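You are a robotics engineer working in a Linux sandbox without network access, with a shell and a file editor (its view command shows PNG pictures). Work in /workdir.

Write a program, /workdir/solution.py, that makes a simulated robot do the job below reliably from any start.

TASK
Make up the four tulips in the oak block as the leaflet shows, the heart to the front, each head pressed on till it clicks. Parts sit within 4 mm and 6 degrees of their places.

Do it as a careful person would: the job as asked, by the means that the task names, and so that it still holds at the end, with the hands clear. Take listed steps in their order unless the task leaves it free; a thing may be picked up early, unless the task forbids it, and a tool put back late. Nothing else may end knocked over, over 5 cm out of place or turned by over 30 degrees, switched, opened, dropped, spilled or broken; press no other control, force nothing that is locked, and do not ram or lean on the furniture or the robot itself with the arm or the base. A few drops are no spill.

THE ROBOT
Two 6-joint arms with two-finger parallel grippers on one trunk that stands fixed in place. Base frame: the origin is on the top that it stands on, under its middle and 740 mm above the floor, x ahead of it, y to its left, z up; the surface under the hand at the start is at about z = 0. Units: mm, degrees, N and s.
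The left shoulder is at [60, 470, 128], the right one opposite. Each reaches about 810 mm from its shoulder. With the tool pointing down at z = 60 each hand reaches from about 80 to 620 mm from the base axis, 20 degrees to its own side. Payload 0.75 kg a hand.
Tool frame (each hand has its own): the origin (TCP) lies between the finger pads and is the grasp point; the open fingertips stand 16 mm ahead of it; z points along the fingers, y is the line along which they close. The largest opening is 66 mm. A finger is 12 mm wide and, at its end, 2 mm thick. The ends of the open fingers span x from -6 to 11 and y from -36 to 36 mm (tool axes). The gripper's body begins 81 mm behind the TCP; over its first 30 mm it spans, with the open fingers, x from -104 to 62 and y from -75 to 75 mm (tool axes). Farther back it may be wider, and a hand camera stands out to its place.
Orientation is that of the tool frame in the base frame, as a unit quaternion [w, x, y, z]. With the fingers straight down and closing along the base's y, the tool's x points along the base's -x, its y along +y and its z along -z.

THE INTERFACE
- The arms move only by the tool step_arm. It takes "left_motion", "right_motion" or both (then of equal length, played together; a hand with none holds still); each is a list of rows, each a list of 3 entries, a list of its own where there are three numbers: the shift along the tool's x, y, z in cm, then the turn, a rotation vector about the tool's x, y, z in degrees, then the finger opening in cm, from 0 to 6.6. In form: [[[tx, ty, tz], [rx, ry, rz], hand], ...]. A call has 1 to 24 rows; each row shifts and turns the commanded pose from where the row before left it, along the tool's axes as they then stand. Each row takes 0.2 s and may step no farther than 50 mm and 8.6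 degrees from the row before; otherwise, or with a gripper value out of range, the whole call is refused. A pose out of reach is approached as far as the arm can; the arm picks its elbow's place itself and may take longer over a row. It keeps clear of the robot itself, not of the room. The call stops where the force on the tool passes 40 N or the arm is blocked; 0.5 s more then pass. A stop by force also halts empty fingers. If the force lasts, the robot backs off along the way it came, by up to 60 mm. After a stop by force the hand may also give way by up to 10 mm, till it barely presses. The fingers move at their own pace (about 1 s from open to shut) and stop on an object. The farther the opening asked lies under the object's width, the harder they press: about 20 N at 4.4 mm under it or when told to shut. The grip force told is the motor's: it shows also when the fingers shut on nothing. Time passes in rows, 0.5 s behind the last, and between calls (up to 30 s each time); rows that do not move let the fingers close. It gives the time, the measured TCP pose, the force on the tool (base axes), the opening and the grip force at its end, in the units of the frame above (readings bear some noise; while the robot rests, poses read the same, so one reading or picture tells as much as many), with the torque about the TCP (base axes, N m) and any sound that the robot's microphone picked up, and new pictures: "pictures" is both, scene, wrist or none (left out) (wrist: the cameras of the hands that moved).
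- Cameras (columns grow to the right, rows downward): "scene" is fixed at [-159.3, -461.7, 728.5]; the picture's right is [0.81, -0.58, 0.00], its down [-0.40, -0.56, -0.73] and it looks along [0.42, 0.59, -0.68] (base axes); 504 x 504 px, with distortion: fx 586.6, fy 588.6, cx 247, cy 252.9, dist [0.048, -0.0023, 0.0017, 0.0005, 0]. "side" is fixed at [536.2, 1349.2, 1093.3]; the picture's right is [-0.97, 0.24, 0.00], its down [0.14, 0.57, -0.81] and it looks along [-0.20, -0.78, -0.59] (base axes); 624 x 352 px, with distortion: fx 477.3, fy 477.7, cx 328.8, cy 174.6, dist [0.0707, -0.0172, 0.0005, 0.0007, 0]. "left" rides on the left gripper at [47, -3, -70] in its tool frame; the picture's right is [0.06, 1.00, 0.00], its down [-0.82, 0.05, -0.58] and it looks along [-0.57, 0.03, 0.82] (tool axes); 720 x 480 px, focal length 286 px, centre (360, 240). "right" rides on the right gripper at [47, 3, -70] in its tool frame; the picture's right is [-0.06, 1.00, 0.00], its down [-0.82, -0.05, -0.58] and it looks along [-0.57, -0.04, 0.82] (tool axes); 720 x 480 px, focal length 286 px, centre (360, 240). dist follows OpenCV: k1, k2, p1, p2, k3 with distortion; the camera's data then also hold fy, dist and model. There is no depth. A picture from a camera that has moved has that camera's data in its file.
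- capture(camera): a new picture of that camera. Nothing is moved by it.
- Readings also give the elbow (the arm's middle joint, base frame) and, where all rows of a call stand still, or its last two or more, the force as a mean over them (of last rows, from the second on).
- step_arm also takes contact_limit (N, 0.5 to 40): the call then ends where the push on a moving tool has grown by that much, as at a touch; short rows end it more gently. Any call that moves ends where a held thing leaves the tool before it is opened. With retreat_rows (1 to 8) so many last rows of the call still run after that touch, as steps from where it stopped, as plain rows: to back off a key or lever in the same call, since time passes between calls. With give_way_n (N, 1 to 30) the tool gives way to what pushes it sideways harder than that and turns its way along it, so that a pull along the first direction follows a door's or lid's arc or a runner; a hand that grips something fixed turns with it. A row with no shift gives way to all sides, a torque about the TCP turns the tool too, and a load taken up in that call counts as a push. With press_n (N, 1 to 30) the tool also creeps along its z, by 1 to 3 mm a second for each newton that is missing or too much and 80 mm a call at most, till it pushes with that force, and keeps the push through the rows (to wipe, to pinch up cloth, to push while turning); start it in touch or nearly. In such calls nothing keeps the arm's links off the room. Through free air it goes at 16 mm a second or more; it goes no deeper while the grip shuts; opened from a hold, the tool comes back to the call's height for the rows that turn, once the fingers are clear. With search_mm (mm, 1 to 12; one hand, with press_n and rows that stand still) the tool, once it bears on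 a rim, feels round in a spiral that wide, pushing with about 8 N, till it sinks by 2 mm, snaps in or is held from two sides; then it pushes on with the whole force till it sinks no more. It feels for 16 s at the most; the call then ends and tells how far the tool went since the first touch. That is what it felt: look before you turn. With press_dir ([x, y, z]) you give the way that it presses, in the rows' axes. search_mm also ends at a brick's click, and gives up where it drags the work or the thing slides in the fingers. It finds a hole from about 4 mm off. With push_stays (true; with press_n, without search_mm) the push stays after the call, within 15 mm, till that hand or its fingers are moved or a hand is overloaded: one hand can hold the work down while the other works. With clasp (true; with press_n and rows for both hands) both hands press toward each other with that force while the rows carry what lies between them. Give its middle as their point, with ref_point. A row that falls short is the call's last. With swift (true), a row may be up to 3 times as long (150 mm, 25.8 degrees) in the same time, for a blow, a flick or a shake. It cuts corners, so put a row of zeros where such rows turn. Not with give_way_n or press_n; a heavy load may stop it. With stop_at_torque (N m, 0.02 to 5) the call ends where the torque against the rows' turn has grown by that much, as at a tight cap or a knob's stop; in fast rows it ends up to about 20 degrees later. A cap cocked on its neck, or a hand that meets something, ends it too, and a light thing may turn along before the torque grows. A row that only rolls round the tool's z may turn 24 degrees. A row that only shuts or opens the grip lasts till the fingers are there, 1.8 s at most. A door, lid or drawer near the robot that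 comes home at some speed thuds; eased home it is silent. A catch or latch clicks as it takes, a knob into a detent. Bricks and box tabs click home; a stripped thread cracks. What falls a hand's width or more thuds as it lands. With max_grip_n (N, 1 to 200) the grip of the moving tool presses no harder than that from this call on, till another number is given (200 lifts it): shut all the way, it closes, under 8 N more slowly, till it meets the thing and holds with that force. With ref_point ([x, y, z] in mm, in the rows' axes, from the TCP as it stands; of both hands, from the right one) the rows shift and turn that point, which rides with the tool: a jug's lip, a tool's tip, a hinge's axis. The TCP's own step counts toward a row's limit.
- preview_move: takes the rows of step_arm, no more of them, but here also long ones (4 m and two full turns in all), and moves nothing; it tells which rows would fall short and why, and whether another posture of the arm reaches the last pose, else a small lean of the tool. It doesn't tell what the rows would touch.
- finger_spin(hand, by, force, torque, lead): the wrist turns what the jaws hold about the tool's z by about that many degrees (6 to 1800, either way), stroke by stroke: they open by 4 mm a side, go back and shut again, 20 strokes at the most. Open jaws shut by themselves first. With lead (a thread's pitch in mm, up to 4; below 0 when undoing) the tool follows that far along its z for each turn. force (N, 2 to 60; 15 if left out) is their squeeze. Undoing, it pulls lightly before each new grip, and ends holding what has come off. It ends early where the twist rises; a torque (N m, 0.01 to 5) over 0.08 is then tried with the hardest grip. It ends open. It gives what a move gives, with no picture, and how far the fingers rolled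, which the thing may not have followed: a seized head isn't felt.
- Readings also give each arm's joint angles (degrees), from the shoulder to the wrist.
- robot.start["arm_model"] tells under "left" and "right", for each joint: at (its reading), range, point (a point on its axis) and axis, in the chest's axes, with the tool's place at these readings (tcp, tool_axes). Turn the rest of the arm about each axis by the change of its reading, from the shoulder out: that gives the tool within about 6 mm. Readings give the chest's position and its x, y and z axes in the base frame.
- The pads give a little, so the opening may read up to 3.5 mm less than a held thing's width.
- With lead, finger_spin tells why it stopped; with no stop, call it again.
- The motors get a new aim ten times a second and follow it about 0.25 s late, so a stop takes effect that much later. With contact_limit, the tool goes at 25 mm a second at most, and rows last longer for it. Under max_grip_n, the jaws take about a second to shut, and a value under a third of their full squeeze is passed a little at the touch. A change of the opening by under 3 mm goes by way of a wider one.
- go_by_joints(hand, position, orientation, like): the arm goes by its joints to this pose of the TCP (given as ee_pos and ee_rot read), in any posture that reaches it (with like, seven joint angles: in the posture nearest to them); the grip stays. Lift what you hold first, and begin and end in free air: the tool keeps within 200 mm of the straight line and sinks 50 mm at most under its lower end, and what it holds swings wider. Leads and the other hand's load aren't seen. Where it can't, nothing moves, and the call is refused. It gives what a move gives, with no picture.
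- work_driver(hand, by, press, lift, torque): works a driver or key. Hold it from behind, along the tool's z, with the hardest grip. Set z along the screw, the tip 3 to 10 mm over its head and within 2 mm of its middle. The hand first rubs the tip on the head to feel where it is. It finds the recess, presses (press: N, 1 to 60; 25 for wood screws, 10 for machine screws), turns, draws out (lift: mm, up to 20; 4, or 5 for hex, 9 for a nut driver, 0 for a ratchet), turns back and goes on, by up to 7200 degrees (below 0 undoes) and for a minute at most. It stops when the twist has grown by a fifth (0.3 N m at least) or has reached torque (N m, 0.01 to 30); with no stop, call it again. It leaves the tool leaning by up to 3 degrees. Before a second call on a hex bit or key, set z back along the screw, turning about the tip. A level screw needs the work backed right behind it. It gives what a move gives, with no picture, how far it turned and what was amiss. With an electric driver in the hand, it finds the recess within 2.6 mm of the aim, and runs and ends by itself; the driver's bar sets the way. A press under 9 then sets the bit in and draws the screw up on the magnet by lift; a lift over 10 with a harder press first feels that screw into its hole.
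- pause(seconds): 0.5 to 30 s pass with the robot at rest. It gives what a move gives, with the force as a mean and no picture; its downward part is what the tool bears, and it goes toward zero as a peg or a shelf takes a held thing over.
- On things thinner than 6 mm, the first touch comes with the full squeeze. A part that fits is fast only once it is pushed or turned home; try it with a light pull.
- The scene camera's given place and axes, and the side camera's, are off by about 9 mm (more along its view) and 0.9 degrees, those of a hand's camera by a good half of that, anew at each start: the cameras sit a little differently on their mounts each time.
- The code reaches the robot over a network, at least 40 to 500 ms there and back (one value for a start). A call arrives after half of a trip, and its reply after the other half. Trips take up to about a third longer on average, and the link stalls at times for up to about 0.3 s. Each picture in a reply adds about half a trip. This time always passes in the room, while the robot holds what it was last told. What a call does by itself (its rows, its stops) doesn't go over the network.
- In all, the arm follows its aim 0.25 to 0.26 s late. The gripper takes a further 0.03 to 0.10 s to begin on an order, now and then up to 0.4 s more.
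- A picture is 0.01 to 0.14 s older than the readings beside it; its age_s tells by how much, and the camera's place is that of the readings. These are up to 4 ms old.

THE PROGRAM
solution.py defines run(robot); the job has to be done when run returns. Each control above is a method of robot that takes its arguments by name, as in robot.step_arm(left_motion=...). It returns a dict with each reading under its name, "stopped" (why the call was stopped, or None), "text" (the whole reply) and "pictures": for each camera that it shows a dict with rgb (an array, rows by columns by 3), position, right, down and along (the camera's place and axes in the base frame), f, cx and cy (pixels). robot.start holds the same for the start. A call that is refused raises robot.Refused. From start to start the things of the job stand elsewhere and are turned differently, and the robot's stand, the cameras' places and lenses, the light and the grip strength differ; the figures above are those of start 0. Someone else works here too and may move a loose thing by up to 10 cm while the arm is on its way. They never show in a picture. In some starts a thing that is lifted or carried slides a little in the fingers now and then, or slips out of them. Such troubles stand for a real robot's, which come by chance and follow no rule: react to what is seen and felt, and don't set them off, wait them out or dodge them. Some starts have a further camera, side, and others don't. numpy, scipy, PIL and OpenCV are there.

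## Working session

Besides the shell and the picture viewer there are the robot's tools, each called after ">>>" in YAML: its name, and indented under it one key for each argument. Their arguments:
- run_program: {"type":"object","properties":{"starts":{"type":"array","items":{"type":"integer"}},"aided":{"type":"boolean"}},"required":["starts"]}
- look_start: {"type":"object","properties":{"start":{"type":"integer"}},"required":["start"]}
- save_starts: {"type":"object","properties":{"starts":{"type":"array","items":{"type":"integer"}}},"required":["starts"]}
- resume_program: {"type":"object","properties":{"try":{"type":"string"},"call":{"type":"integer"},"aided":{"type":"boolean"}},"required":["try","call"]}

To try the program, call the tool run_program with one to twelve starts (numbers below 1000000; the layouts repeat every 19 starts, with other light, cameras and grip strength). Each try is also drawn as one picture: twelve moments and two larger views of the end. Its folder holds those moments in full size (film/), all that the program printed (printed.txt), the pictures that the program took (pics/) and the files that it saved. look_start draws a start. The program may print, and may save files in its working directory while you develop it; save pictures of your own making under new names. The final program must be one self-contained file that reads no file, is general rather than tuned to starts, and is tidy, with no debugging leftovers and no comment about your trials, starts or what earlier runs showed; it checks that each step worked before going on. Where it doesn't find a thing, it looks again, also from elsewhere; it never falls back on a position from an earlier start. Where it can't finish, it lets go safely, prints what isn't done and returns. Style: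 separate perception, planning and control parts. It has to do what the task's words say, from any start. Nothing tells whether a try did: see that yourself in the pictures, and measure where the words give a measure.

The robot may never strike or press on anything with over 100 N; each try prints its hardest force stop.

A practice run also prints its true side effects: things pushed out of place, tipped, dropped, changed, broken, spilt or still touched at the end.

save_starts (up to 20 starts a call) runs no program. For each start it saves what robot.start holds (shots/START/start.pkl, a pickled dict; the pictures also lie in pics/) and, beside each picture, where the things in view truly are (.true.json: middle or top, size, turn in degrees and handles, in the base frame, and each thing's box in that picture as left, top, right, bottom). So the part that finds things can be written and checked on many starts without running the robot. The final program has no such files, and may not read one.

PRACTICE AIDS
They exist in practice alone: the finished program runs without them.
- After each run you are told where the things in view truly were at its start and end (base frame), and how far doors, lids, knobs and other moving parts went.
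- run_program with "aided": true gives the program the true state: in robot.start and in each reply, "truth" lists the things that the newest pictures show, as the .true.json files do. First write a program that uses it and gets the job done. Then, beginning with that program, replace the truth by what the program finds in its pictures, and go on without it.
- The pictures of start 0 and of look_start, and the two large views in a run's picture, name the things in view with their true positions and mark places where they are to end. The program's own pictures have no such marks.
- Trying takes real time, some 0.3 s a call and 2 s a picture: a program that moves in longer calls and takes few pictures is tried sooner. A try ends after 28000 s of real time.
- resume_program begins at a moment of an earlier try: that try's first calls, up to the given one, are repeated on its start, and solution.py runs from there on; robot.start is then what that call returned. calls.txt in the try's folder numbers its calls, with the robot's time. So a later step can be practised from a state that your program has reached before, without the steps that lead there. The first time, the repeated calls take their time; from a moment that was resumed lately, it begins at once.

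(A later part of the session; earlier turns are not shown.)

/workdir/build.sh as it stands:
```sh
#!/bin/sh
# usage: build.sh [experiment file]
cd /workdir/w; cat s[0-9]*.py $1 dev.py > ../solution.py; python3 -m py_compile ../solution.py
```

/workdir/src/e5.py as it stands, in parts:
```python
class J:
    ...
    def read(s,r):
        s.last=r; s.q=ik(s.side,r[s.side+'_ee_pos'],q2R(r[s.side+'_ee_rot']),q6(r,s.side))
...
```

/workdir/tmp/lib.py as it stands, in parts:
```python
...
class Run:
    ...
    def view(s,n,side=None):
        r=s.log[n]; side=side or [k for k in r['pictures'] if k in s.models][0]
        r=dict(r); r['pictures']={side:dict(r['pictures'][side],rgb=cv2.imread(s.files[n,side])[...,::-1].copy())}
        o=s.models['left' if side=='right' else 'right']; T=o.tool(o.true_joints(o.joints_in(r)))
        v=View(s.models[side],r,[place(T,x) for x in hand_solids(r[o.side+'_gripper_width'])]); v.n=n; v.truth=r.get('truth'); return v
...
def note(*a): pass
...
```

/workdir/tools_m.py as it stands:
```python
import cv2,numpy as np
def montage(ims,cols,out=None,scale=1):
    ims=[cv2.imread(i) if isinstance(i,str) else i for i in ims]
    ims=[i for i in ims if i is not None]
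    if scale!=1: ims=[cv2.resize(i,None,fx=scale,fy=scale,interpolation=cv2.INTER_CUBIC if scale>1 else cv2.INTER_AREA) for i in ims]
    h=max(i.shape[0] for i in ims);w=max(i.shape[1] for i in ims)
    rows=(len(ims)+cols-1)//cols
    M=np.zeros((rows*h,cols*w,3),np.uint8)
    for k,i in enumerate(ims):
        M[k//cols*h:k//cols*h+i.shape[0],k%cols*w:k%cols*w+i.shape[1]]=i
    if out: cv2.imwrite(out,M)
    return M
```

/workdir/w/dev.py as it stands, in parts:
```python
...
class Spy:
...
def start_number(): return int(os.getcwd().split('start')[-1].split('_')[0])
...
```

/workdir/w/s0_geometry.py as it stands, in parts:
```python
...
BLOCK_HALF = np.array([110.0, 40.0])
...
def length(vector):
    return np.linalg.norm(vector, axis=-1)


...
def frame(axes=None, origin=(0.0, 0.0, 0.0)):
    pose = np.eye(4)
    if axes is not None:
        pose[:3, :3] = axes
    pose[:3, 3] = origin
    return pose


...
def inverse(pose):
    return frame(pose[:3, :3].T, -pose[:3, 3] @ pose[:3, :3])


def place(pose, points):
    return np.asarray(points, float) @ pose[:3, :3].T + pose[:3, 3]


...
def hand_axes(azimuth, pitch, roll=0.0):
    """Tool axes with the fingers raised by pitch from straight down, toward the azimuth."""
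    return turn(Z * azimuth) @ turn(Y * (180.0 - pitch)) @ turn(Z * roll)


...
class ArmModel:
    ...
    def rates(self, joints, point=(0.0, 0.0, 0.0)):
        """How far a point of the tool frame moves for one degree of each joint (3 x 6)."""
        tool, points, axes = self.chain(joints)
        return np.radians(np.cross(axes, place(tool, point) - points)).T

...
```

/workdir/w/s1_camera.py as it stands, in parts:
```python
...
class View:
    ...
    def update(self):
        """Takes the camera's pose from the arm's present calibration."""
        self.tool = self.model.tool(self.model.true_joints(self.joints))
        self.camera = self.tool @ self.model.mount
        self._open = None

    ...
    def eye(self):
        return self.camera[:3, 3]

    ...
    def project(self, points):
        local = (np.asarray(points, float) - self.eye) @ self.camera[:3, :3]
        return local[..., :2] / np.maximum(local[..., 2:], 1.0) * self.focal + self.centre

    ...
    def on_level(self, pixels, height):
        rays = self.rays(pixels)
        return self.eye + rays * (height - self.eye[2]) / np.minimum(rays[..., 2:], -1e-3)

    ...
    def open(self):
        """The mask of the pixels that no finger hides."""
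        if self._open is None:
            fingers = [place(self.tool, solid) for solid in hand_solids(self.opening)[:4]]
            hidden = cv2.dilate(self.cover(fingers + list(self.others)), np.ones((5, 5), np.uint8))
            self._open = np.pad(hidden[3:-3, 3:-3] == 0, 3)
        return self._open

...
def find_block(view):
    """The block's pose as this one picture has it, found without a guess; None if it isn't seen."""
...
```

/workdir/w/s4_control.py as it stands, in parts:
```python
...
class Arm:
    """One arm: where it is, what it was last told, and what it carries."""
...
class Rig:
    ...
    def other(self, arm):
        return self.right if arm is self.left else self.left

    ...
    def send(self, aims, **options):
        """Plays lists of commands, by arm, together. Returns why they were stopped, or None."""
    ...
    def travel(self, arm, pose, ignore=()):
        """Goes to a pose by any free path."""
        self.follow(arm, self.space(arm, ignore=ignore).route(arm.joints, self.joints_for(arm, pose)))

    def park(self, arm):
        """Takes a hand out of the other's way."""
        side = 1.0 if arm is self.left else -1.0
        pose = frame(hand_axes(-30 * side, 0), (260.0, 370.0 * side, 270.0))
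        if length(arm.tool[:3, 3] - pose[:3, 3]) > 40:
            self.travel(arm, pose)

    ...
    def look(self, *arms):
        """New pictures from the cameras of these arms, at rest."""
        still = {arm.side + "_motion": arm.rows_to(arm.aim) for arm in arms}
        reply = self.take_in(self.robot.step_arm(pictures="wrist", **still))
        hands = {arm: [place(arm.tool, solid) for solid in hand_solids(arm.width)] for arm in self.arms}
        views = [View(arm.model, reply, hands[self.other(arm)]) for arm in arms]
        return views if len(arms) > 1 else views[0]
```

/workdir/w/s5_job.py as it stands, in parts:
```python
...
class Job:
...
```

>>> run_program:
  starts: [2,4,5,9,12]
  aided: true

```text
start 2: the program ran to its end; ended at 255 s after 95 calls; force stops 0; side effects: ts stem0 is still touched; picture: runs/011_start2/film.png
truly, at the start (base frame, mm): oak block middle [358.0, 13.0, 22.0], turned -71.0 degrees; short stem middle [254.0, 223.0, 21.0], turned -109.0 degrees; tulip leaf middle [414.0, -188.0, 17.0], turned -96.0 degrees; longest stem middle [281.0, 298.0, 21.0], turned -109.0 degrees; tulip leaf middle [434.0, -245.0, 51.0], turned -91.0 degrees; long stem middle [294.0, 336.0, 21.0], turned -109.0 degrees; tulip leaf middle [500.0, -180.0, 51.0], turned -91.0 degrees; shortest stem middle [268.0, 260.0, 21.0], turned -109.0 degrees; tulip leaf middle [499.0, -246.0, 51.0], turned -91.0 degrees; pink tulip head middle [288.0, -243.0, 39.0], turned 89.0 degrees; white tulip head middle [355.0, -177.0, 39.0], turned 89.0 degrees; yellow tulip head middle [289.0, -177.0, 39.0], turned 89.0 degrees; red tulip head middle [354.0, -243.0, 39.0], turned 89.0 degrees; peg board middle [388.0, -211.0, 13.0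], turned -91.0 degrees; leaflet middle [595.0, 119.0, 133.0], turned -89.0 degrees; stem rest middle [272.0, 281.0, 12.0], turned -109.0 degrees
truly, at the end (base frame, mm): oak block middle [358.0, 13.0, 22.0], turned -71.0 degrees; short stem middle [332.0, 90.0, 137.0], turned -176.0 degrees; tulip leaf middle [414.0, -188.0, 17.0], turned -96.0 degrees; longest stem middle [281.0, 298.0, 21.0], turned -109.0 degrees; tulip leaf middle [434.0, -245.0, 51.0], turned -91.0 degrees; long stem middle [294.0, 336.0, 21.0], turned -109.0 degrees; tulip leaf middle [500.0, -180.0, 51.0], turned -91.0 degrees; shortest stem middle [268.0, 260.0, 21.0], turned -109.0 degrees; tulip leaf middle [499.0, -246.0, 51.0], turned -91.0 degrees; pink tulip head middle [288.0, -243.0, 39.0], turned 89.0 degrees; white tulip head middle [355.0, -177.0, 39.0], turned 89.0 degrees; yellow tulip head middle [289.0, -177.0, 39.0], turned 89.0 degrees; red tulip head middle [354.0, -243.0, 39.0], turned 89.0 degrees; stem rest middle [272.0, 281.0, 12.0], turned -109.0 degrees; leaflet middle [595.0, 119.0, 133.0], turned -89.0 degrees; peg board middle [388.0, -211.0, 13.0], turned -91.0 degrees

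start 4: the program ran to its end; ended at 220 s after 94 calls; force stops 0; side effects: ts stem0 is still touched; picture: runs/011_start4/film.png
truly, at the start (base frame, mm): oak block middle [290.0, 61.0, 22.0], turned -81.0 degrees; short stem middle [268.0, 316.0, 21.0], turned -127.0 degrees; tulip leaf middle [445.0, -140.0, 16.0], turned -42.0 degrees; longest stem middle [317.0, 380.0, 21.0], turned -127.0 degrees; tulip leaf middle [445.0, -205.0, 51.0], turned -89.0 degrees; long stem middle [341.0, 412.0, 21.0], turned -127.0 degrees; tulip leaf middle [529.0, -112.0, 6.0], turned -161.0 degrees; shortest stem middle [292.0, 348.0, 21.0], turned -127.0 degrees; tulip leaf middle [511.0, -204.0, 51.0], turned -89.0 degrees; pink tulip head middle [300.0, -207.0, 39.0], turned 91.0 degrees; white tulip head middle [364.0, -140.0, 39.0], turned 91.0 degrees; yellow tulip head middle [298.0, -141.0, 39.0], turned 91.0 degrees; red tulip head middle [385.0, -207.0, 39.0], turned -135.0 degrees; peg board middle [398.0, -172.0, 13.0], turned -89.0 degrees; leaflet middle [591.0, 196.0, 133.0], turned -86.0 degrees; folded pink t-shirt middle [315.0, -420.0, 30.0], turned -89.0 degrees
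truly, at the end (base frame, mm): oak block middle [290.0, 61.0, 22.0], turned -81.0 degrees; short stem middle [276.0, 142.0, 140.0], turned -82.0 degrees; tulip leaf middle [445.0, -140.0, 16.0], turned -42.0 degrees; longest stem middle [316.0, 378.0, 21.0], turned -127.0 degrees; tulip leaf middle [445.0, -205.0, 51.0], turned -89.0 degrees; long stem middle [340.0, 410.0, 21.0], turned -127.0 degrees; tulip leaf middle [529.0, -112.0, 6.0], turned -161.0 degrees; shortest stem middle [291.0, 347.0, 21.0], turned -127.0 degrees; tulip leaf middle [511.0, -204.0, 51.0], turned -89.0 degrees; pink tulip head middle [300.0, -207.0, 39.0], turned 91.0 degrees; white tulip head middle [364.0, -140.0, 39.0], turned 91.0 degrees; yellow tulip head middle [298.0, -141.0, 39.0], turned 91.0 degrees; red tulip head middle [385.0, -207.0, 39.0], turned -135.0 degrees; stem rest middle [301.0, 365.0, 12.0], turned -127.0 degrees; peg board middle [398.0, -172.0, 13.0], turned -89.0 degrees; leaflet middle [591.0, 196.0, 133.0], turned -86.0 degrees

start 5: the program ran to its end; ended at 365 s after 181 calls; force stops 0; side effects: ts stem1 is still touched; picture: runs/011_start5/film.png
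truly, at the start (base frame, mm): oak block middle [363.0, 60.0, 22.0], turned -105.0 degrees; short stem middle [355.0, 259.0, 21.0], turned -83.0 degrees; tulip leaf middle [414.0, -195.0, 51.0], turned -108.0 degrees; longest stem middle [345.0, 338.0, 21.0], turned -83.0 degrees; tulip leaf middle [385.0, -283.0, 12.0], turned -13.0 degrees; long stem middle [340.0, 378.0, 21.0], turned -83.0 degrees; tulip leaf middle [476.0, -216.0, 51.0], turned -108.0 degrees; shortest stem middle [350.0, 299.0, 21.0], turned -83.0 degrees; tulip leaf middle [456.0, -279.0, 51.0], turned -108.0 degrees; pink tulip head middle [255.0, -212.0, 39.0], turned 72.0 degrees; white tulip head middle [355.0, -183.0, 39.0], turned -47.0 degrees; yellow tulip head middle [276.0, -149.0, 39.0], turned 72.0 degrees; red tulip head middle [318.0, -248.0, 39.0], turned -39.0 degrees; peg board middle [360.0, -211.0, 13.0], turned -108.0 degrees; leaflet middle [610.0, 118.0, 133.0], turned -91.0 degrees; stem rest middle [345.0, 319.0, 12.0], turned -83.0 degrees
truly, at the end (base frame, mm): oak block middle [363.0, 60.0, 22.0], turned -105.0 degrees; short stem middle [384.0, 138.0, 93.0], turned 174.0 degrees; tulip leaf middle [414.0, -195.0, 51.0], turned -108.0 degrees; longest stem middle [372.0, 85.0, 157.0], turned -45.0 degrees; tulip leaf middle [385.0, -283.0, 12.0], turned -13.0 degrees; long stem middle [340.0, 375.0, 21.0], turned -83.0 degrees; tulip leaf middle [476.0, -216.0, 51.0], turned -108.0 degrees; shortest stem middle [351.0, 296.0, 21.0], turned -83.0 degrees; tulip leaf middle [456.0, -279.0, 51.0], turned -108.0 degrees; pink tulip head middle [255.0, -212.0, 39.0], turned 72.0 degrees; white tulip head middle [355.0, -183.0, 39.0], turned -47.0 degrees;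 yellow tulip head middle [276.0, -149.0, 39.0], turned 72.0 degrees; red tulip head middle [318.0, -248.0, 39.0], turned -39.0 degrees; leaflet middle [610.0, 118.0, 133.0], turned -91.0 degrees; peg board middle [360.0, -211.0, 13.0], turned -108.0 degrees; stem rest middle [345.0, 316.0, 12.0], turned -83.0 degrees

start 9: the program ran to its end; ended at 229 s after 93 calls; force stops 0; side effects: ts stem0 is still touched; picture: runs/011_start9/film.png
truly, at the start (base frame, mm): oak block middle [399.0, 71.0, 22.0], turned -104.0 degrees; short stem middle [270.0, 244.0, 21.0], turned -101.0 degrees; tulip leaf middle [350.0, -127.0, 51.0], turned -76.0 degrees; longest stem middle [285.0, 323.0, 21.0], turned -101.0 degrees; tulip leaf middle [378.0, -200.0, 14.0], turned 174.0 degrees; long stem middle [293.0, 362.0, 21.0], turned -101.0 degrees; tulip leaf middle [414.0, -111.0, 51.0], turned -76.0 degrees; shortest stem middle [277.0, 284.0, 21.0], turned -101.0 degrees; tulip leaf middle [431.0, -175.0, 51.0], turned -76.0 degrees; pink tulip head middle [226.0, -227.0, 39.0], turned 105.0 degrees; white tulip head middle [273.0, -146.0, 39.0], turned 105.0 degrees; yellow tulip head middle [222.0, -169.0, 39.0], turned -50.0 degrees; red tulip head middle [290.0, -210.0, 39.0], turned 105.0 degrees; peg board middle [313.0, -170.0, 13.0], turned -75.0 degrees; folded pink t-shirt middle [315.0, -420.0, 30.0], turned -89.0 degrees; stem rest middle [278.0, 305.0, 12.0], turned -101.0 degrees
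truly, at the end (base frame, mm): oak block middle [399.0, 71.0, 22.0], turned -104.0 degrees; short stem middle [418.0, 150.0, 140.0], turned -86.0 degrees; tulip leaf middle [350.0, -127.0, 51.0], turned -76.0 degrees; longest stem middle [285.0, 323.0, 21.0], turned -101.0 degrees; tulip leaf middle [378.0, -200.0, 14.0], turned 174.0 degrees; long stem middle [293.0, 362.0, 21.0], turned -101.0 degrees; tulip leaf middle [414.0, -111.0, 51.0], turned -76.0 degrees; shortest stem middle [277.0, 284.0, 21.0], turned -101.0 degrees; tulip leaf middle [431.0, -175.0, 51.0], turned -76.0 degrees; pink tulip head middle [226.0, -227.0, 39.0], turned 105.0 degrees; white tulip head middle [273.0, -146.0, 39.0], turned 105.0 degrees; yellow tulip head middle [222.0, -169.0, 39.0], turned -50.0 degrees; red tulip head middle [290.0, -210.0, 39.0], turned 105.0 degrees; leaflet middle [588.0, 164.0, 133.0], turned -91.0 degrees; stem rest middle [278.0, 304.0, 12.0], turned -101.0 degrees; peg board middle [313.0, -170.0, 13.0], turned -75.0 degrees

start 12: the program ran to its end; ended at 294 s after 114 calls; force stops 0; side effects: ts stem0 is still touched; picture: runs/011_start12/film.png
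truly, at the start (base frame, mm): oak block middle [309.0, 5.0, 22.0], turned -100.0 degrees; short stem middle [192.0, 180.0, 21.0], turned -73.0 degrees; tulip leaf middle [301.0, -238.0, 51.0], turned -72.0 degrees; longest stem middle [169.0, 256.0, 21.0], turned -73.0 degrees; tulip leaf middle [322.0, -300.0, 51.0], turned -72.0 degrees; long stem middle [158.0, 295.0, 21.0], turned -73.0 degrees; tulip leaf middle [363.0, -217.0, 51.0], turned -72.0 degrees; shortest stem middle [181.0, 218.0, 21.0], turned -73.0 degrees; tulip leaf middle [384.0, -279.0, 51.0], turned -72.0 degrees; pink tulip head middle [184.0, -346.0, 39.0], turned 109.0 degrees; white tulip head middle [225.0, -262.0, 39.0], turned 109.0 degrees; yellow tulip head middle [163.0, -283.0, 39.0], turned 109.0 degrees; red tulip head middle [248.0, -305.0, 39.0], turned -68.0 degrees; leaflet middle [561.0, 67.0, 133.0], turned -87.0 degrees; stem rest middle [172.0, 237.0, 12.0], turned -73.0 degrees; peg board middle [267.0, -283.0, 13.0], turned -71.0 degrees
truly, at the end (base frame, mm): oak block middle [309.0, 5.0, 22.0], turned -100.0 degrees; short stem middle [323.0, 86.0, 139.0], turned -93.0 degrees; tulip leaf middle [301.0, -238.0, 51.0], turned -72.0 degrees; longest stem middle [169.0, 255.0, 21.0], turned -73.0 degrees; tulip leaf middle [322.0, -300.0, 51.0], turned -72.0 degrees; long stem middle [158.0, 294.0, 21.0], turned -73.0 degrees; tulip leaf middle [363.0, -217.0, 51.0], turned -72.0 degrees; shortest stem middle [181.0, 217.0, 21.0], turned -73.0 degrees; tulip leaf middle [384.0, -279.0, 51.0], turned -72.0 degrees; pink tulip head middle [184.0, -346.0, 39.0], turned 109.0 degrees; white tulip head middle [225.0, -262.0, 39.0], turned 109.0 degrees; yellow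 tulip head middle [163.0, -283.0, 39.0], turned 109.0 degrees; red tulip head middle [248.0, -305.0, 39.0], turned -68.0 degrees; leaflet middle [561.0, 67.0, 133.0], turned -87.0 degrees; stem rest middle [172.0, 236.0, 12.0], turned -73.0 degrees; peg board middle [267.0, -283.0, 13.0], turned -71.0 degrees
```

```bash
cd /workdir; grep -v " parts \| calibrate \|^ " runs/011_start5/notes.txt | cut -c1-190; for s in 2 4 9 12; do echo == $s; grep "grasp\|again\|gripped\|way\|watch\|held\|unseen\| off\|TROUB\|CRASH" runs/011_start$s/notes.txt | cut -c1-130 | head -9; done
```

```text
71 t182 board T[ 364.2 -207.3   -0.3] z[0. 0. 1.] x[ 0.96 -0.29  0.  ]
71 t182 survey T[515.7 129.9   0. ] z[0. 0. 1.] x[ 1. -0.  0.] 0
71 t182 grasp 161 mm stem [60, 56, 170, 8, 1.00] 2.90
75 t194 again 0.97 [ 0.12  0.16 -0.11] T[271.6 251.3  20.9] z[0.99 0.15 0.  ] x[ 0.02 -0.14  0.99] T[271.4 251.2  21. ] z[0.99 0.15 0.01] x[ 0.01 -0.14  0.99]
76 t196 settle [-3.62  1.53 -6.58] [ 0.25  0.04  1.3  -0.34 -1.42  0.16]
77 t197 settle [ 0.73  1.1  -0.02] [-0.04  0.02 -0.11 -0.33  0.08  0.46]
78 t199 settle [-0.09  1.4  -0.54] [-0.03  0.03  0.05 -0.32  0.05  0.86]
79 t200 settle [-0.25  0.6  -0.16] [-0.06  0.02  0.05 -0.03  0.06  0.96]
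81 t202 gripped 5.00 [ 0.02 -1.68  0.62]
83 t206 way 3.13 -110.00 [  23.82   19.6   100.78   61.22   70.7  -114.21]
85 t214 watch 20.00 [ 75.09  47.21  41.11 -32.32  70.78  60.23]
89 t224 held 0.67 [-0.19  0.03  0.79] [ 0.6  -0.91  0.36] T[380.8 141.8  59.2] z[0.01 0.02 1.  ] x[ 0.18  0.98 -0.02]
89 t224 off [-1.7   0.17 14.15] 1.09 T[382.5 141.6  45.1] z[0. 0. 1.] x[1. 0. 0.]
89 t224 settle [ 1.72 -0.2  -7.17] [ 0.39  0.57 -0.04 -0.67 -1.11 -0.16]
90 t226 settle [ 0.16 -1.05  1.21] [ 0.06 -0.1  -0.01  0.23 -0.09  0.14]
91 t227 settle [-0.82  0.73  0.22] [ 0.04 -0.1  -0.03 -0.37  0.2  -0.06]
92 t228 settle [ 0.87 -0.25 -0.31] [ 0.06 -0.07  0.09  0.03 -0.4   0.04]
94 t231 held 0.65 [ 0.71 -0.1  -0.98] [-0.74  0.12 -0.56] T[382.1 143.1  51.4] z[ 0. -0.  1.] x[ 0.17  0.99 -0.  ]
94 t231 off [-0.46  0.51  6.82] 0.21 T[382.6 142.6  44.5] z[0. 0. 1.] x[1. 0. 0.]
94 t231 settle [ 0.46 -0.51  0.18] [ 0.07 -0.03 -0.02  0.01 -0.15 -0.09]
95 t232 settle [-0.    0.56 -0.43] [ 0.08 -0.01 -0.11 -0.39 -0.06  0.31]
96 t234 settle [-0.18  0.25 -0.31] [ 0.06 -0.02 -0.02 -0.19 -0.06  0.21]
97 t235 settle [ 0.06 -0.12  0.46] [ 0.03 -0.05 -0.06 -0.08  0.02  0.01]
99 t237 held 0.65 [0.03 0.05 0.63] [0.25 0.46 0.16] T[382.7 142.4  51.5] z[-0. -0.  1.] x[0.17 0.99 0.  ]
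99 t237 off [ 0.43 -0.19  7.24] 0.22 T[382.3 142.6  44.3] z[0. 0. 1.] x[1. 0. 0.]
99 t237 settle [-0.43  0.19 -0.24] [-0.09  0.02  0.16  0.22  0.1  -0.25]
100 t239 settle [-1.   -0.44 -1.74] [ 0.24  0.04  0.13 -0.18 -0.34  0.25]
101 t240 settle [ 1.85 -0.76  2.43] [-0.05 -0.03 -0.43  0.    0.17  0.15]
102 t241 settle [0.43 0.11 0.1 ] [ 0.04 -0.02 -0.11 -0.21 -0.02 -0.05]
104 t244 held 0.68 [0.36 0.   0.06] [ 0.01 -0.   -0.02] T[381.4 142.9  51.2] z[0. 0. 1.] x[ 0.17  0.98 -0.  ]
104 t244 off [-1.16  0.27  6.84] 0.18 T[382.5 142.7  44.4] z[0. 0. 1.] x[1. 0. 0.]
104 t244 settle [ 1.16 -0.27  0.16] [ 0.04  0.09 -0.29 -0.19 -0.04  0.19]
105 t245 settle [1.22 0.65 0.58] [-0.14  0.06 -0.23 -0.11  0.16  0.09]
106 t246 settle [-0.18  0.07  0.01] [ 0.05 -0.15  0.17 -0.01 -0.23  0.09]
107 t247 held 0.66 [ 0.12 -0.01  0.36] [0.41 0.07 0.3 ] T[382.4 142.3  50.6] z[-0.  0.  1.] x[ 0.19  0.98 -0.  ]
107 t247 off [-0.1  -0.16  6.35] 0.18 T[382.5 142.5  44.2] z[0. 0. 1.] x[1. 0. 0.]
108 t249 lower 4 [-0.7   0.11  4.43] [ 3.1 -0.9 -0.8]
109 t250 lower 2 [-0.2   0.77  3.31] [-3.9 -0.2  0.5]
110 t252 lower 0 [-1.18 -0.12  1.66] [-3.7  1.1 -0.9]
111 t253 lower -2 [-0.34  0.72 -1.39] [-0.7  0.  -0.3]
112 t254 lower -4 [-0.29 -0.41 -2.23] [-2.9 -0.4  1.5]
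113 t256 lower -7 [-0.69  0.44 -7.12] [ 0.2 -0.3 -1.8]
114 t257 lower -10 [-0.88 -0.04 -8.77] [-6.3  2.2  0.2]
115 t258 lower -13 [ -0.4    0.11 -12.52] [-1.6  1.4  0.2]
116 t260 lower -16 [ -0.28  -0.34 -14.67] [-2.2  0.4  0.9]
117 t261 lower -19 [ -0.52   0.54 -18.47] [-5.5  0.9 -2.2]
118 t263 lower -22 [ -0.12  -0.22 -20.45] [-0.3 -1.2  1.7]
119 t264 lower -25 [ -0.19  -0.26 -24.06] [ 0.1 -0.4  0.5]
120 t265 lower -28 [ -0.32  -0.24 -27.39] [0.9 0.4 1.1]
121 t267 lower -31 [ -0.19  -0.29 -29.53] [ 1.5 -0.5  0.8]
122 t268 lower -34 [ -0.36  -0.36 -32.  ] [-4.3  1.2  0.4]
123 t269 lower -37 [  0.21  -0.49 -32.08] [0.7 1.1 2.9]
124 t270 held 0.41 [-0.53 -0.46 -0.54] [-0.92  1.54 -0.06] T[383.4 143.6  12.9] z[-0.02 -0.02  1.  ] x[0.18 0.98 0.02]
127 t274 truth [127, {'name': 'short stem', 'centre': [384.0, 138.0, 93.0], 'size': [6.0, 6.0, 161.0], 'yaw': 174.0, 'tilt': 0, 'foot_top_z': [12.0, 173.0]}]
127 t274 grasp 211 mm stem [36, 56, 170, 8, 1.00] 2.91
133 t290 again 0.94 [ 0.3  -1.22 -0.06] T[235.5 325.2  20.3] z[0.99 0.14 0.02] x[ 0.01 -0.15  0.99] T[235.2 326.4  20.3] z[0.99 0.15 0.02] x[ 0.   -0.15  0.99]
134 t292 settle [-4.14  1.41 -8.59] [ 0.26  0.56  1.29 -0.21 -1.75 -0.18]
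135 t293 settle [-0.33  2.11 -1.68] [-0.13  0.17  0.17 -0.39 -0.17  0.12]
136 t294 settle [-0.3   1.5  -1.18] [-0.06  0.07  0.16 -0.31 -0.18  0.32]
137 t296 settle [ 0.34  0.93 -0.06] [-0.02  0.07 -0.11 -0.29  0.14  0.72]
139 t298 gripped 5.00 [-0.26 -1.26  0.21]
141 t302 way 3.13 30.00 [ 70.92  34.9   79.74 -54.82  84.81 116.34]
143 t312 watch 120.00 [ 39.12  48.    39.66  31.59  87.17 -81.02]
146 t319 held 0.82 [-0.16  0.    0.63] [-1.36  2.77 -0.9 ] T[369.4  89.9  57.9] z[0.04 0.02 1.  ] x[-0.74 -0.67  0.04]
146 t319 off [-1.24 -0.74 14.54] 2.63 T[370.6  90.6  43.4] z[0. 0. 1.] x[1. 0. 0.]
146 t319 settle [ 1.32  0.89 -7.71] [ 0.63  1.48  0.57 -2.27  0.47  2.35]
147 t321 settle [-1.62  1.22  1.34] [ 0.09 -0.54  0.6   0.14 -0.1   0.15]
148 t322 settle [-0.34  0.19  2.72] [ 0.02 -0.5   0.27  0.03 -0.05  0.25]
149 t324 settle [-0.02 -0.91  3.76] [ 0.02 -0.49 -0.    0.05 -0.03  0.05]
151 t326 held 0.84 [-1.42 -0.02 -0.71] [0.29 0.02 0.15] T[371.6  90.6  49.2] z[ 0. -0.  1.] x[-0.75 -0.66  0.  ]
151 t326 off [1.28 0.41 5.23] 0.35 T[370.3  90.2  44. ] z[0. 0. 1.] x[1. 0. 0.]
151 t326 settle [-1.28 -0.42  1.77] [ 0.2  -0.28  0.21 -0.07  0.08  0.34]
152 t327 settle [-0.98 -0.56  1.13] [ 0.06 -0.27  0.06  0.24 -0.09 -0.06]
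153 t329 settle [ 0.68 -0.6   0.34] [-0.01 -0.02  0.01 -0.17 -0.15  0.14]
154 t330 settle [-2.08  0.72 -1.25] [ 0.12 -0.06  0.23  0.34  0.08  0.14]
156 t332 held 0.83 [1.31 0.03 0.89] [-0.27  0.01 -0.16] T[372.3  90.4  50.5] z[ 0. -0.  1.] x[-0.74 -0.67  0.  ]
156 t332 off [1.87 0.09 6.77] 0.11 T[370.4  90.3  43.7] z[0. 0. 1.] x[1. 0. 0.]
156 t332 settle [-1.87 -0.1   0.23] [ 0.22 -0.15  0.25  0.03  0.08  0.29]
157 t334 settle [-0.83  0.1   0.21] [ 0.12 -0.09  0.18 -0.06  0.02  0.09]
158 t335 settle [-0.97 -0.28 -0.95] [ 0.02 -0.1   0.14  0.32 -0.2   0.29]
159 t337 settle [-0.98  0.6  -0.6 ] [ 0.08 -0.07  0.25  0.04 -0.02 -0.01]
161 t339 held 0.83 [-0.22 -0.01 -0.14] [0.36 0.01 0.2 ] T[371.9  90.7  51.8] z[ 0. -0.  1.] x[-0.75 -0.66 -0.  ]
161 t339 off [ 1.51 -0.01  8.05] 0.10 T[370.4  90.7  43.8] z[0. 0. 1.] x[1. 0. 0.]
161 t339 settle [-1.51  0.   -1.06] [ 0.16 -0.05  0.29  0.07 -0.08  0.36]
162 t340 settle [-0.93 -0.89  1.03] [ 0.2  -0.05 -0.01 -0.14  0.13  0.16]
163 t342 settle [-0.74 -0.33 -0.83] [ 0.08  0.02  0.09  0.07 -0.07  0.26]
164 t343 settle [-0.37 -0.53 -0.78] [ 0.04  0.01  0.07  0.05 -0.17  0.16]
166 t345 held 0.84 [ 0.15  0.   -0.02] [-0.07 -0.03 -0.02] T[370.1  92.1  50.4] z[ 0.   -0.01  1.  ] x[-0.75 -0.66 -0.  ]
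166 t345 off [-0.54  1.32  6.71] 0.42 T[370.6  90.8  43.7] z[0. 0. 1.] x[1. 0. 0.]
166 t345 settle [ 0.54 -1.32  0.29] [-0.01  0.01 -0.14 -0.02 -0.17  0.24]
167 t347 settle [-1.82  4.05 -3.39] [ 0.09  0.03  0.88 -0.11  0.14 -0.06]
168 t348 settle [-1.43  0.08 -1.95] [ 0.1   0.01  0.27  0.19 -0.16  0.34]
169 t350 settle [-0.29  0.08 -0.74] [ 0.02 -0.04  0.2   0.01 -0.17  0.14]
171 t352 held 0.83 [-0.1  -0.01 -0.14] [-0.2   0.07 -0.12] T[371.4  91.   51.7] z[ 0. -0.  1.] x[-0.74 -0.67 -0.  ]
171 t352 off [1.02 0.19 8.25] 0.17 T[370.4  90.8  43.4] z[0. 0. 1.] x[1. 0. 0.]
171 t352 settle [-1.02 -0.2  -1.25] [ 0.14  0.02  0.25 -0.03 -0.11  0.44]
172 t353 settle [-0.65 -0.2  -1.03] [ 0.09  0.04  0.16 -0.03 -0.1   0.24]
173 t355 settle [-0.26 -1.03  1.54] [ 0.09  0.01 -0.31 -0.02  0.24 -0.06]
174 t356 settle [-0.78  1.87 -1.69] [ 0.03 -0.    0.45 -0.03  0.01  0.14]
176 t358 held 0.83 [0.07 0.01 0.18] [-0.04 -0.09 -0.03] T[371.4  91.   50.7] z[ 0. -0.  1.] x[-0.74 -0.67 -0.  ]
176 t358 off [0.96 0.55 6.96] 0.16 T[370.4  90.5  43.8] z[0. 0. 1.] x[1. 0. 0.]
176 t358 settle [-0.96 -0.55  0.04] [ 0.13 -0.04  0.06  0.03  0.01  0.21]
177 t360 settle [-0.34 -0.54 -0.08] [ 0.05 -0.05  0.05  0.03 -0.1   0.21]
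178 t361 settle [-0.22 -0.74  0.78] [ 0.05 -0.02 -0.14  0.04  0.09  0.21]
179 t362 settle [-0.69  0.85 -0.64] [ 0.04 -0.01  0.18  0.05  0.1   0.31]
180 t364 TROUBLE the 211 mm stem could not be lined up
181 t365 end cpu 15.32 wall 437.42
== 2
73 t206 grasp 161 mm stem [60, 56, -160, 8, 1.00] 2.93
77 t218 again 0.89 [ 0.61  0.09 -0.38] T[173.9 249.   21.7] z[ 0.95 -0.32 -0.02] x[0.12 0.3  0.95] T[173.3 248.9  22.1] z[ 0.95 -0
81 t225 gripped 4.70 [0.22 0.07 1.17]
83 t230 way 3.13 -100.00 [  35.28   11.33  113.69   71.23   52.35 -110.72]
85 t237 watch 30.00 [ 77.06  24.69  79.86 -34.44  52.84  62.75]
88 t245 unseen None
89 t247 unseen None
90 t248 unseen None
91 t249 unseen None
== 4
71 t177 grasp 161 mm stem [60, 56, -40, 8, 1.00] 2.92
75 t188 again 0.97 [ 0.11 -0.51 -0.28] T[211.7 362.7  19.7] z[ 0.78 -0.62  0.  ] x[ 0.39  0.48 -0.79] T[211.6 363.2  20. ] z[ 0.78
80 t196 gripped 5.20 [-0.28 -1.73 -0.85]
82 t200 way 3.13 -10.00 [ 79.94   2.51 126.06 -71.54  55.18 116.55]
84 t206 watch 100.00 [ 58.    26.85  75.43  31.49  52.08 -55.99]
87 t214 unseen None
88 t214 unseen None
89 t215 unseen None
90 t216 unseen None
== 9
70 t186 grasp 161 mm stem [60, 56, -170, 8, 1.00] 2.95
74 t197 again 0.92 [ 0.45 -0.01 -0.29] T[196.6 259.   19.8] z[ 0.98 -0.19 -0.  ] x[0.04 0.19 0.98] T[196.1 259.   20.1] z[ 0.98 -0
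79 t204 gripped 5.10 [ 0.37 -0.54  0.44]
81 t208 way 3.13 -10.00 [ 56.03   9.59 116.36 -79.11  37.42 106.49]
83 t216 watch 90.00 [ 45.8   39.72  61.13  42.93  49.52 -64.19]
86 t223 unseen None
87 t224 unseen None
88 t225 unseen None
89 t226 unseen None
== 12
92 t249 grasp 161 mm stem [60, 56, 160, 8, 1.00] 2.83
96 t262 again 0.97 [-0.15 -0.27  0.15] T[111.6 158.1  20. ] z[0.96 0.29 0.  ] x[ 0.08 -0.28  0.96] T[111.7 158.4  19.9] z[0.96 0.2
100 t268 gripped 4.70 [ 0.29 -0.64  0.58]
102 t272 way 3.13 -20.00 [ 73.17   7.8  118.69 -76.93  42.94 109.15]
104 t279 watch 100.00 [ 51.17  24.69  78.3   34.4   55.11 -63.41]
107 t286 unseen None
108 t288 unseen None
109 t288 unseen None
110 t289 unseen None
```

```bash
cd /workdir; cat > tmp/t18.py <<'E'
exec(open('tmp/lib.py').read())
ims=[]
for a in sys.argv[1:]:
    d,n=a.split(':'); R=Run(d); n=int(n)
    for k in R.log[n]['pictures']:
        if k not in R.models: continue
        v=R.view(n,k); im=v.rgb[...,::-1].copy()
        if os.environ.get('HAND'):
          for s in v.others:
            cv2.polylines(im,[cv2.convexHull(np.clip(v.project(s),-3000,3000).astype(np.int32))],True,(0,255,255),1)
        ims.append(im[::-1,::-1])
montage(ims,int(os.environ.get('C',3)),'tmp/a.png',float(os.environ.get('S',.9)))
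E
HAND=1 C=2 S=1 python3 tmp/t18.py 011_start4:87 011_start5:99 011_start5:151; head -c 600 runs/011_start5/calls.txt
```

```text
1 3.8 s step_arm
2 6.8 s step_arm
3 7.6 s step_arm
4 12.4 s step_arm
5 13.2 s step_arm
6 18.6 s step_arm
7 19.4 s step_arm
8 23.7 s step_arm
9 24.4 s step_arm
10 27.4 s step_arm
11 28.1 s step_arm
12 32.0 s step_arm
13 32.8 s step_arm
14 38.4 s step_arm
15 39.4 s step_arm
16 40.1 s step_arm
17 45.8 s step_arm
18 49.5 s step_arm
19 50.2 s step_arm
20 53.5 s step_arm
21 54.3 s step_arm
22 60.1 s step_arm
23 63.3 s step_arm
24 68.2 s step_arm
25 69.0 s step_arm
26 74.6 s step_arm
27 76.4 s step_arm
28 77.2 s step_arm
29 82.7 s step_arm
30 84.1 s step_arm
31 84.9 s step_arm
32 90.4 s step_arm
33 9
```

View /workdir/tmp/a.png

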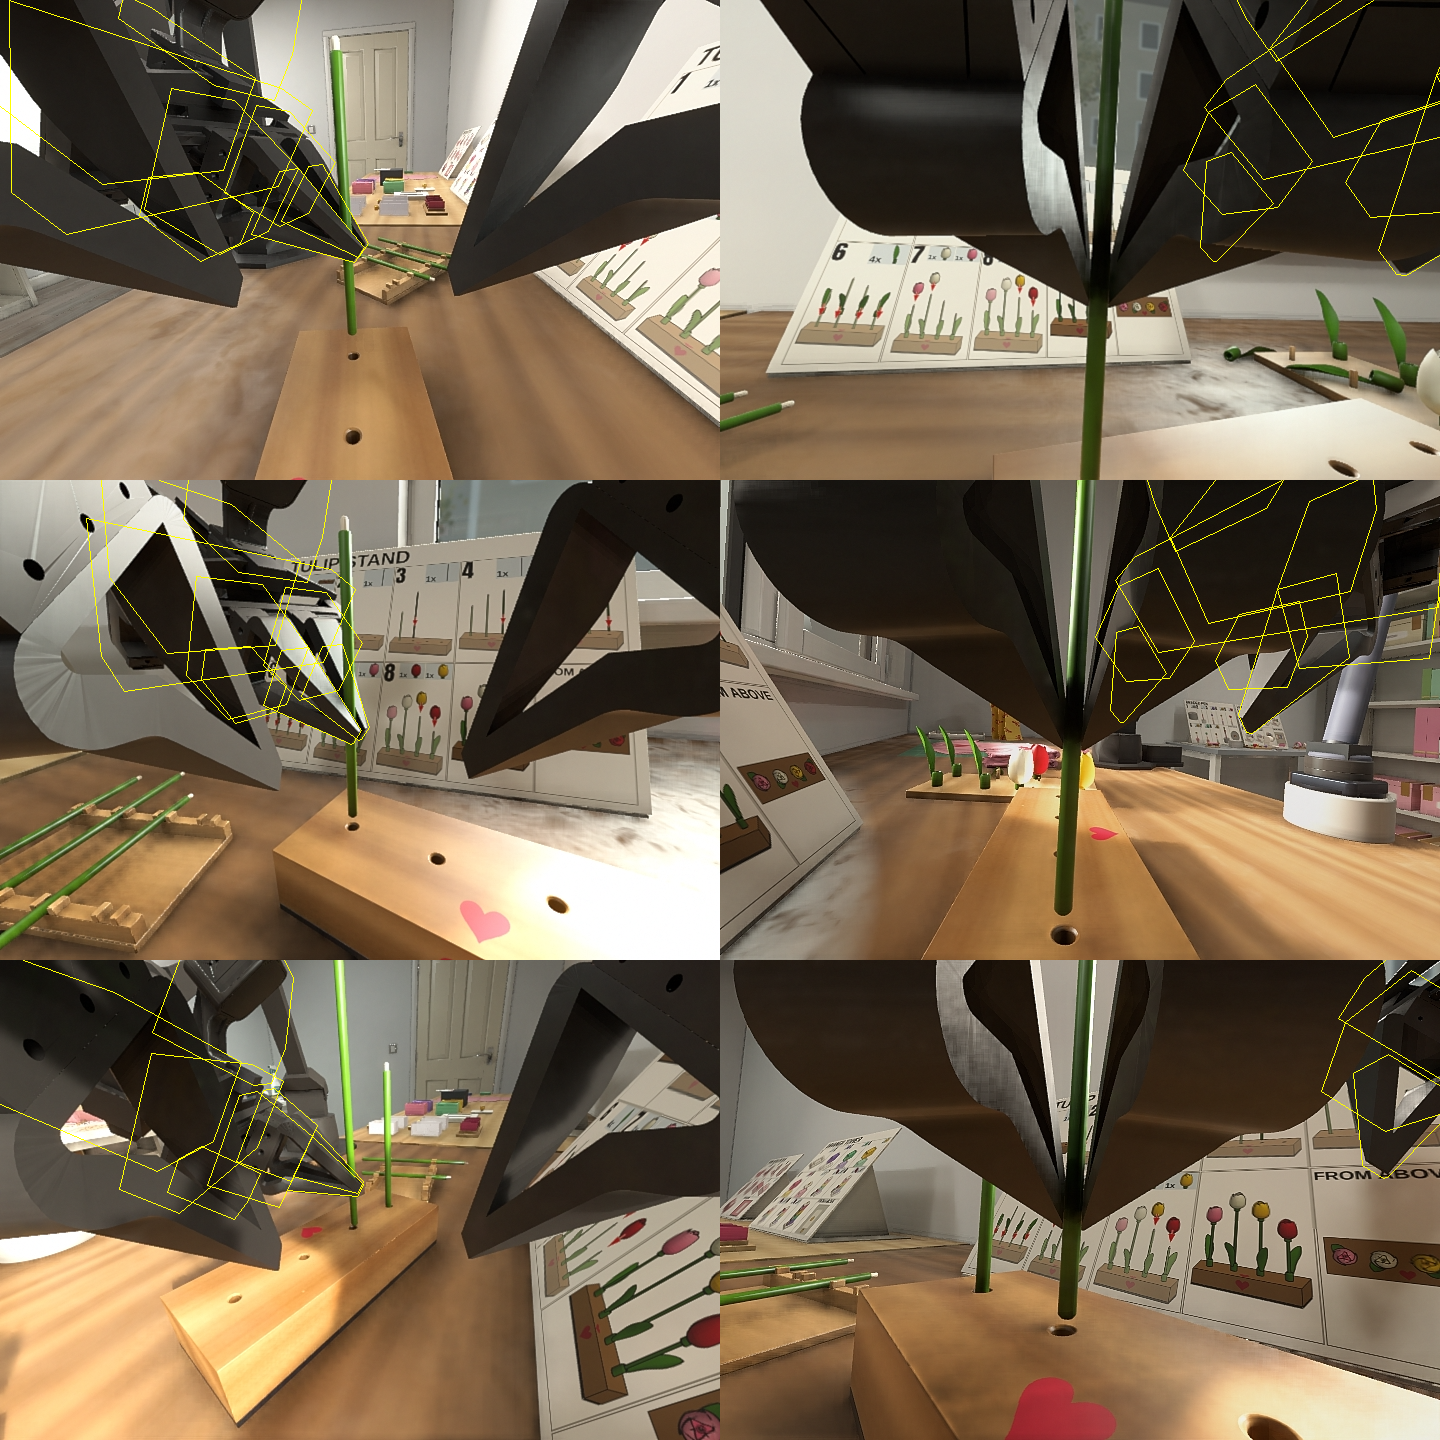

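```bash
cd /workdir; cat > w/x_hyst.py <<'E'


def experiment(robot):
    job=Job(robot); rig=job.rig; T=job.table; L,R=rig.arms
    A=L if start_number()%2==0 else R; s=1 if A is L else -1
    rig.park(rig.other(A))
    rig.travel(A,frame(hand_axes(-20*s,45),(300,40*s,150)))
    rig.look(A)
    for j in range(6):
        F=Arm.FRICTION[j]; q0=A.read.copy(); m=[.3,.3,.3,.5,.5,1.][j]
        up=[0,.5*F,F,F+.33*m,F+.66*m,F+m,F+2*m]
        seq=up[1:]+[2*m-u for u in up]+[-F-m]+[-m+u for u in up[:5]]+[0]
        for o in seq:
            aim=q0.copy(); aim[j]+=o
            rig.send({A:[aim]}); r1=A.read.copy(); p1=Spy.last[A.side+'_ee_pos']; t1=Spy.last['time_s']
            rig.look(A)
            note('h',j,o,aim.copy(),r1,A.read.copy(),np.array(p1),np.array(Spy.last[A.side+'_ee_pos']),Spy.last['time_s']-t1)
E
./build.sh x_hyst.py
```

```text
(no output)
```

>>> run_program:
  starts: [2,5]
  aided: true

```text
start 2: the program ran to its end; ended at 263 s after 243 calls; force stops 0; side effects: none; picture: runs/012_start2/film.png
truly, at the start (base frame, mm): oak block middle [358.0, 13.0, 22.0], turned -71.0 degrees; short stem middle [254.0, 223.0, 21.0], turned -109.0 degrees; tulip leaf middle [414.0, -188.0, 17.0], turned -96.0 degrees; longest stem middle [281.0, 298.0, 21.0], turned -109.0 degrees; tulip leaf middle [434.0, -245.0, 51.0], turned -91.0 degrees; long stem middle [294.0, 336.0, 21.0], turned -109.0 degrees; tulip leaf middle [500.0, -180.0, 51.0], turned -91.0 degrees; shortest stem middle [268.0, 260.0, 21.0], turned -109.0 degrees; tulip leaf middle [499.0, -246.0, 51.0], turned -91.0 degrees; pink tulip head middle [288.0, -243.0, 39.0], turned 89.0 degrees; white tulip head middle [355.0, -177.0, 39.0], turned 89.0 degrees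; yellow tulip head middle [289.0, -177.0, 39.0], turned 89.0 degrees; red tulip head middle [354.0, -243.0, 39.0], turned 89.0 degrees; peg board middle [388.0, -211.0, 13.0], turned -91.0 degrees; leaflet middle [595.0, 119.0, 133.0], turned -89.0 degrees; stem rest middle [272.0, 281.0, 12.0], turned -109.0 degrees
truly, at the end (base frame, mm): oak block middle [358.0, 13.0, 22.0], turned -71.0 degrees; short stem middle [254.0, 223.0, 21.0], turned -109.0 degrees; tulip leaf middle [414.0, -188.0, 17.0], turned -96.0 degrees; longest stem middle [281.0, 298.0, 21.0], turned -109.0 degrees; tulip leaf middle [434.0, -245.0, 51.0], turned -91.0 degrees; long stem middle [294.0, 336.0, 21.0], turned -109.0 degrees; tulip leaf middle [500.0, -180.0, 51.0], turned -91.0 degrees; shortest stem middle [268.0, 260.0, 21.0], turned -109.0 degrees; tulip leaf middle [499.0, -246.0, 51.0], turned -91.0 degrees; pink tulip head middle [288.0, -243.0, 39.0], turned 89.0 degrees; white tulip head middle [355.0, -177.0, 39.0], turned 89.0 degrees; yellow tulip head middle [289.0, -177.0, 39.0], turned 89.0 degrees; red tulip head middle [354.0, -243.0, 39.0], turned 89.0 degrees; folded pink t-shirt middle [315.0, -470.0, 30.0], turned -89.0 degrees; folded pink t-shirt middle [323.0, -467.0, 10.0], turned -91.0 degrees; stem rest middle [272.0, 281.0, 12.0], turned -109.0 degrees

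start 5: the program ran to its end; ended at 200 s after 243 calls; force stops 0; side effects: none; picture: runs/012_start5/film.png
truly, at the start (base frame, mm): oak block middle [363.0, 60.0, 22.0], turned -105.0 degrees; short stem middle [355.0, 259.0, 21.0], turned -83.0 degrees; tulip leaf middle [414.0, -195.0, 51.0], turned -108.0 degrees; longest stem middle [345.0, 338.0, 21.0], turned -83.0 degrees; tulip leaf middle [385.0, -283.0, 12.0], turned -13.0 degrees; long stem middle [340.0, 378.0, 21.0], turned -83.0 degrees; tulip leaf middle [476.0, -216.0, 51.0], turned -108.0 degrees; shortest stem middle [350.0, 299.0, 21.0], turned -83.0 degrees; tulip leaf middle [456.0, -279.0, 51.0], turned -108.0 degrees; pink tulip head middle [255.0, -212.0, 39.0], turned 72.0 degrees; white tulip head middle [355.0, -183.0, 39.0], turned -47.0 degrees; yellow tulip head middle [276.0, -149.0, 39.0], turned 72.0 degrees; red tulip head middle [318.0, -248.0, 39.0], turned -39.0 degrees; peg board middle [360.0, -211.0, 13.0], turned -108.0 degrees; leaflet middle [610.0, 118.0, 133.0], turned -91.0 degrees; stem rest middle [345.0, 319.0, 12.0], turned -83.0 degrees
truly, at the end (base frame, mm): oak block middle [363.0, 60.0, 22.0], turned -105.0 degrees; short stem middle [355.0, 259.0, 21.0], turned -83.0 degrees; tulip leaf middle [414.0, -195.0, 51.0], turned -108.0 degrees; longest stem middle [345.0, 338.0, 21.0], turned -83.0 degrees; tulip leaf middle [385.0, -283.0, 12.0], turned -13.0 degrees; long stem middle [340.0, 378.0, 21.0], turned -83.0 degrees; tulip leaf middle [476.0, -216.0, 51.0], turned -108.0 degrees; shortest stem middle [350.0, 299.0, 21.0], turned -83.0 degrees; tulip leaf middle [456.0, -279.0, 51.0], turned -108.0 degrees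; pink tulip head middle [255.0, -212.0, 39.0], turned 72.0 degrees; white tulip head middle [355.0, -183.0, 39.0], turned -47.0 degrees; yellow tulip head middle [276.0, -149.0, 39.0], turned 72.0 degrees; red tulip head middle [318.0, -248.0, 39.0], turned -39.0 degrees; peg board middle [360.0, -211.0, 13.0], turned -108.0 degrees; stem rest middle [345.0, 319.0, 12.0], turned -83.0 degrees; leaflet middle [610.0, 118.0, 133.0], turned -91.0 degrees
```

```bash
cd /workdir; cat > tmp/t19.py <<'E'
exec(open('tmp/lib.py').read())
import matplotlib; matplotlib.use('Agg'); import matplotlib.pyplot as plt
fig,ax=plt.subplots(4,6,figsize=(20,11))
for r,(d,side) in enumerate((('012_start2','left'),('012_start5','right'))):
    R=Run(d); M=R.models[side]; H=[n for n in R.notes if n[1]=='h']
    for j in range(6):
        h=[n for n in H if n[2]==j]; v0=R.view(h[0][0]-2,side); q0=v0.joints
        g0=cv2.cvtColor(v0.rgb,cv2.COLOR_RGB2GRAY); P=cv2.goodFeaturesToTrack(g0,300,.005,6,mask=cv2.erode(v0.open.astype(np.uint8),np.ones((35,35))))[:,0]
        X3=v0.on_level(P,0); ok=length(X3-v0.eye)<600; P=P[ok]; X3=X3[ok]
        f=find_block(v0)
        if f:
            top=v0.on_level(P,f.pose[2,3]+44); on=(np.abs(place(inverse(f.pose),top)[:,:2])<BLOCK_HALF+3).all(1); X3[on]=top[on]
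        def proj(q):
            v0.joints=q; v0.update(); return v0.project(X3)
        p0=proj(q0); J=[(proj(q0+np.eye(6)[k]*.1)-p0)/.1 for k in range(6)]
        rate=M.rates(q0)[:,j]; e0=np.array(R.log[h[0][0]-2][side+'_ee_pos']); O=[];Q=[];Q1=[];T=[]
        for n in h:
            v=R.view(n[0],side); p,st,_=cv2.calcOpticalFlowPyrLK(g0,cv2.cvtColor(v.rgb,cv2.COLOR_RGB2GRAY),P,None,winSize=(15,15))
            dq=n[6]-q0; dq1=n[5]-q0
            if j<5: dq=np.eye(6)[j]*((n[8]-e0)@rate/(rate@rate)); dq1=np.eye(6)[j]*((n[7]-e0)@rate/(rate@rate))
            a=((p-P)*J[j]).sum(1)/(J[j]**2).sum(1)
            O.append(n[3]);Q.append(dq[j]);Q1.append(dq1[j]);T.append(np.median(a))
        O,Q,Q1,T=map(np.array,(O,Q,Q1,T))
        ax[2*r,j].plot(O,Q,'.-');ax[2*r,j].plot(O,Q1,'x');ax[2*r,j].grid();ax[2*r,j].set_title(f'{side} j{j} read vs aim')
        ax[2*r+1,j].plot(Q,T-Q,'.-');ax[2*r+1,j].grid();ax[2*r+1,j].set_title('true-read vs read')
    print(np.mean([n[9] for n in H]),q0)
plt.tight_layout(); plt.savefig('tmp/a.png',dpi=90)
E
python3 tmp/t19.py
```

```text
Traceback (most recent call last):
  File "/workdir/tmp/t19.py", line 2, in <module>
    import matplotlib; matplotlib.use('Agg'); import matplotlib.pyplot as plt
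    ^^^^^^^^^^^^^^^^^
ModuleNotFoundError: No module named 'matplotlib'
```

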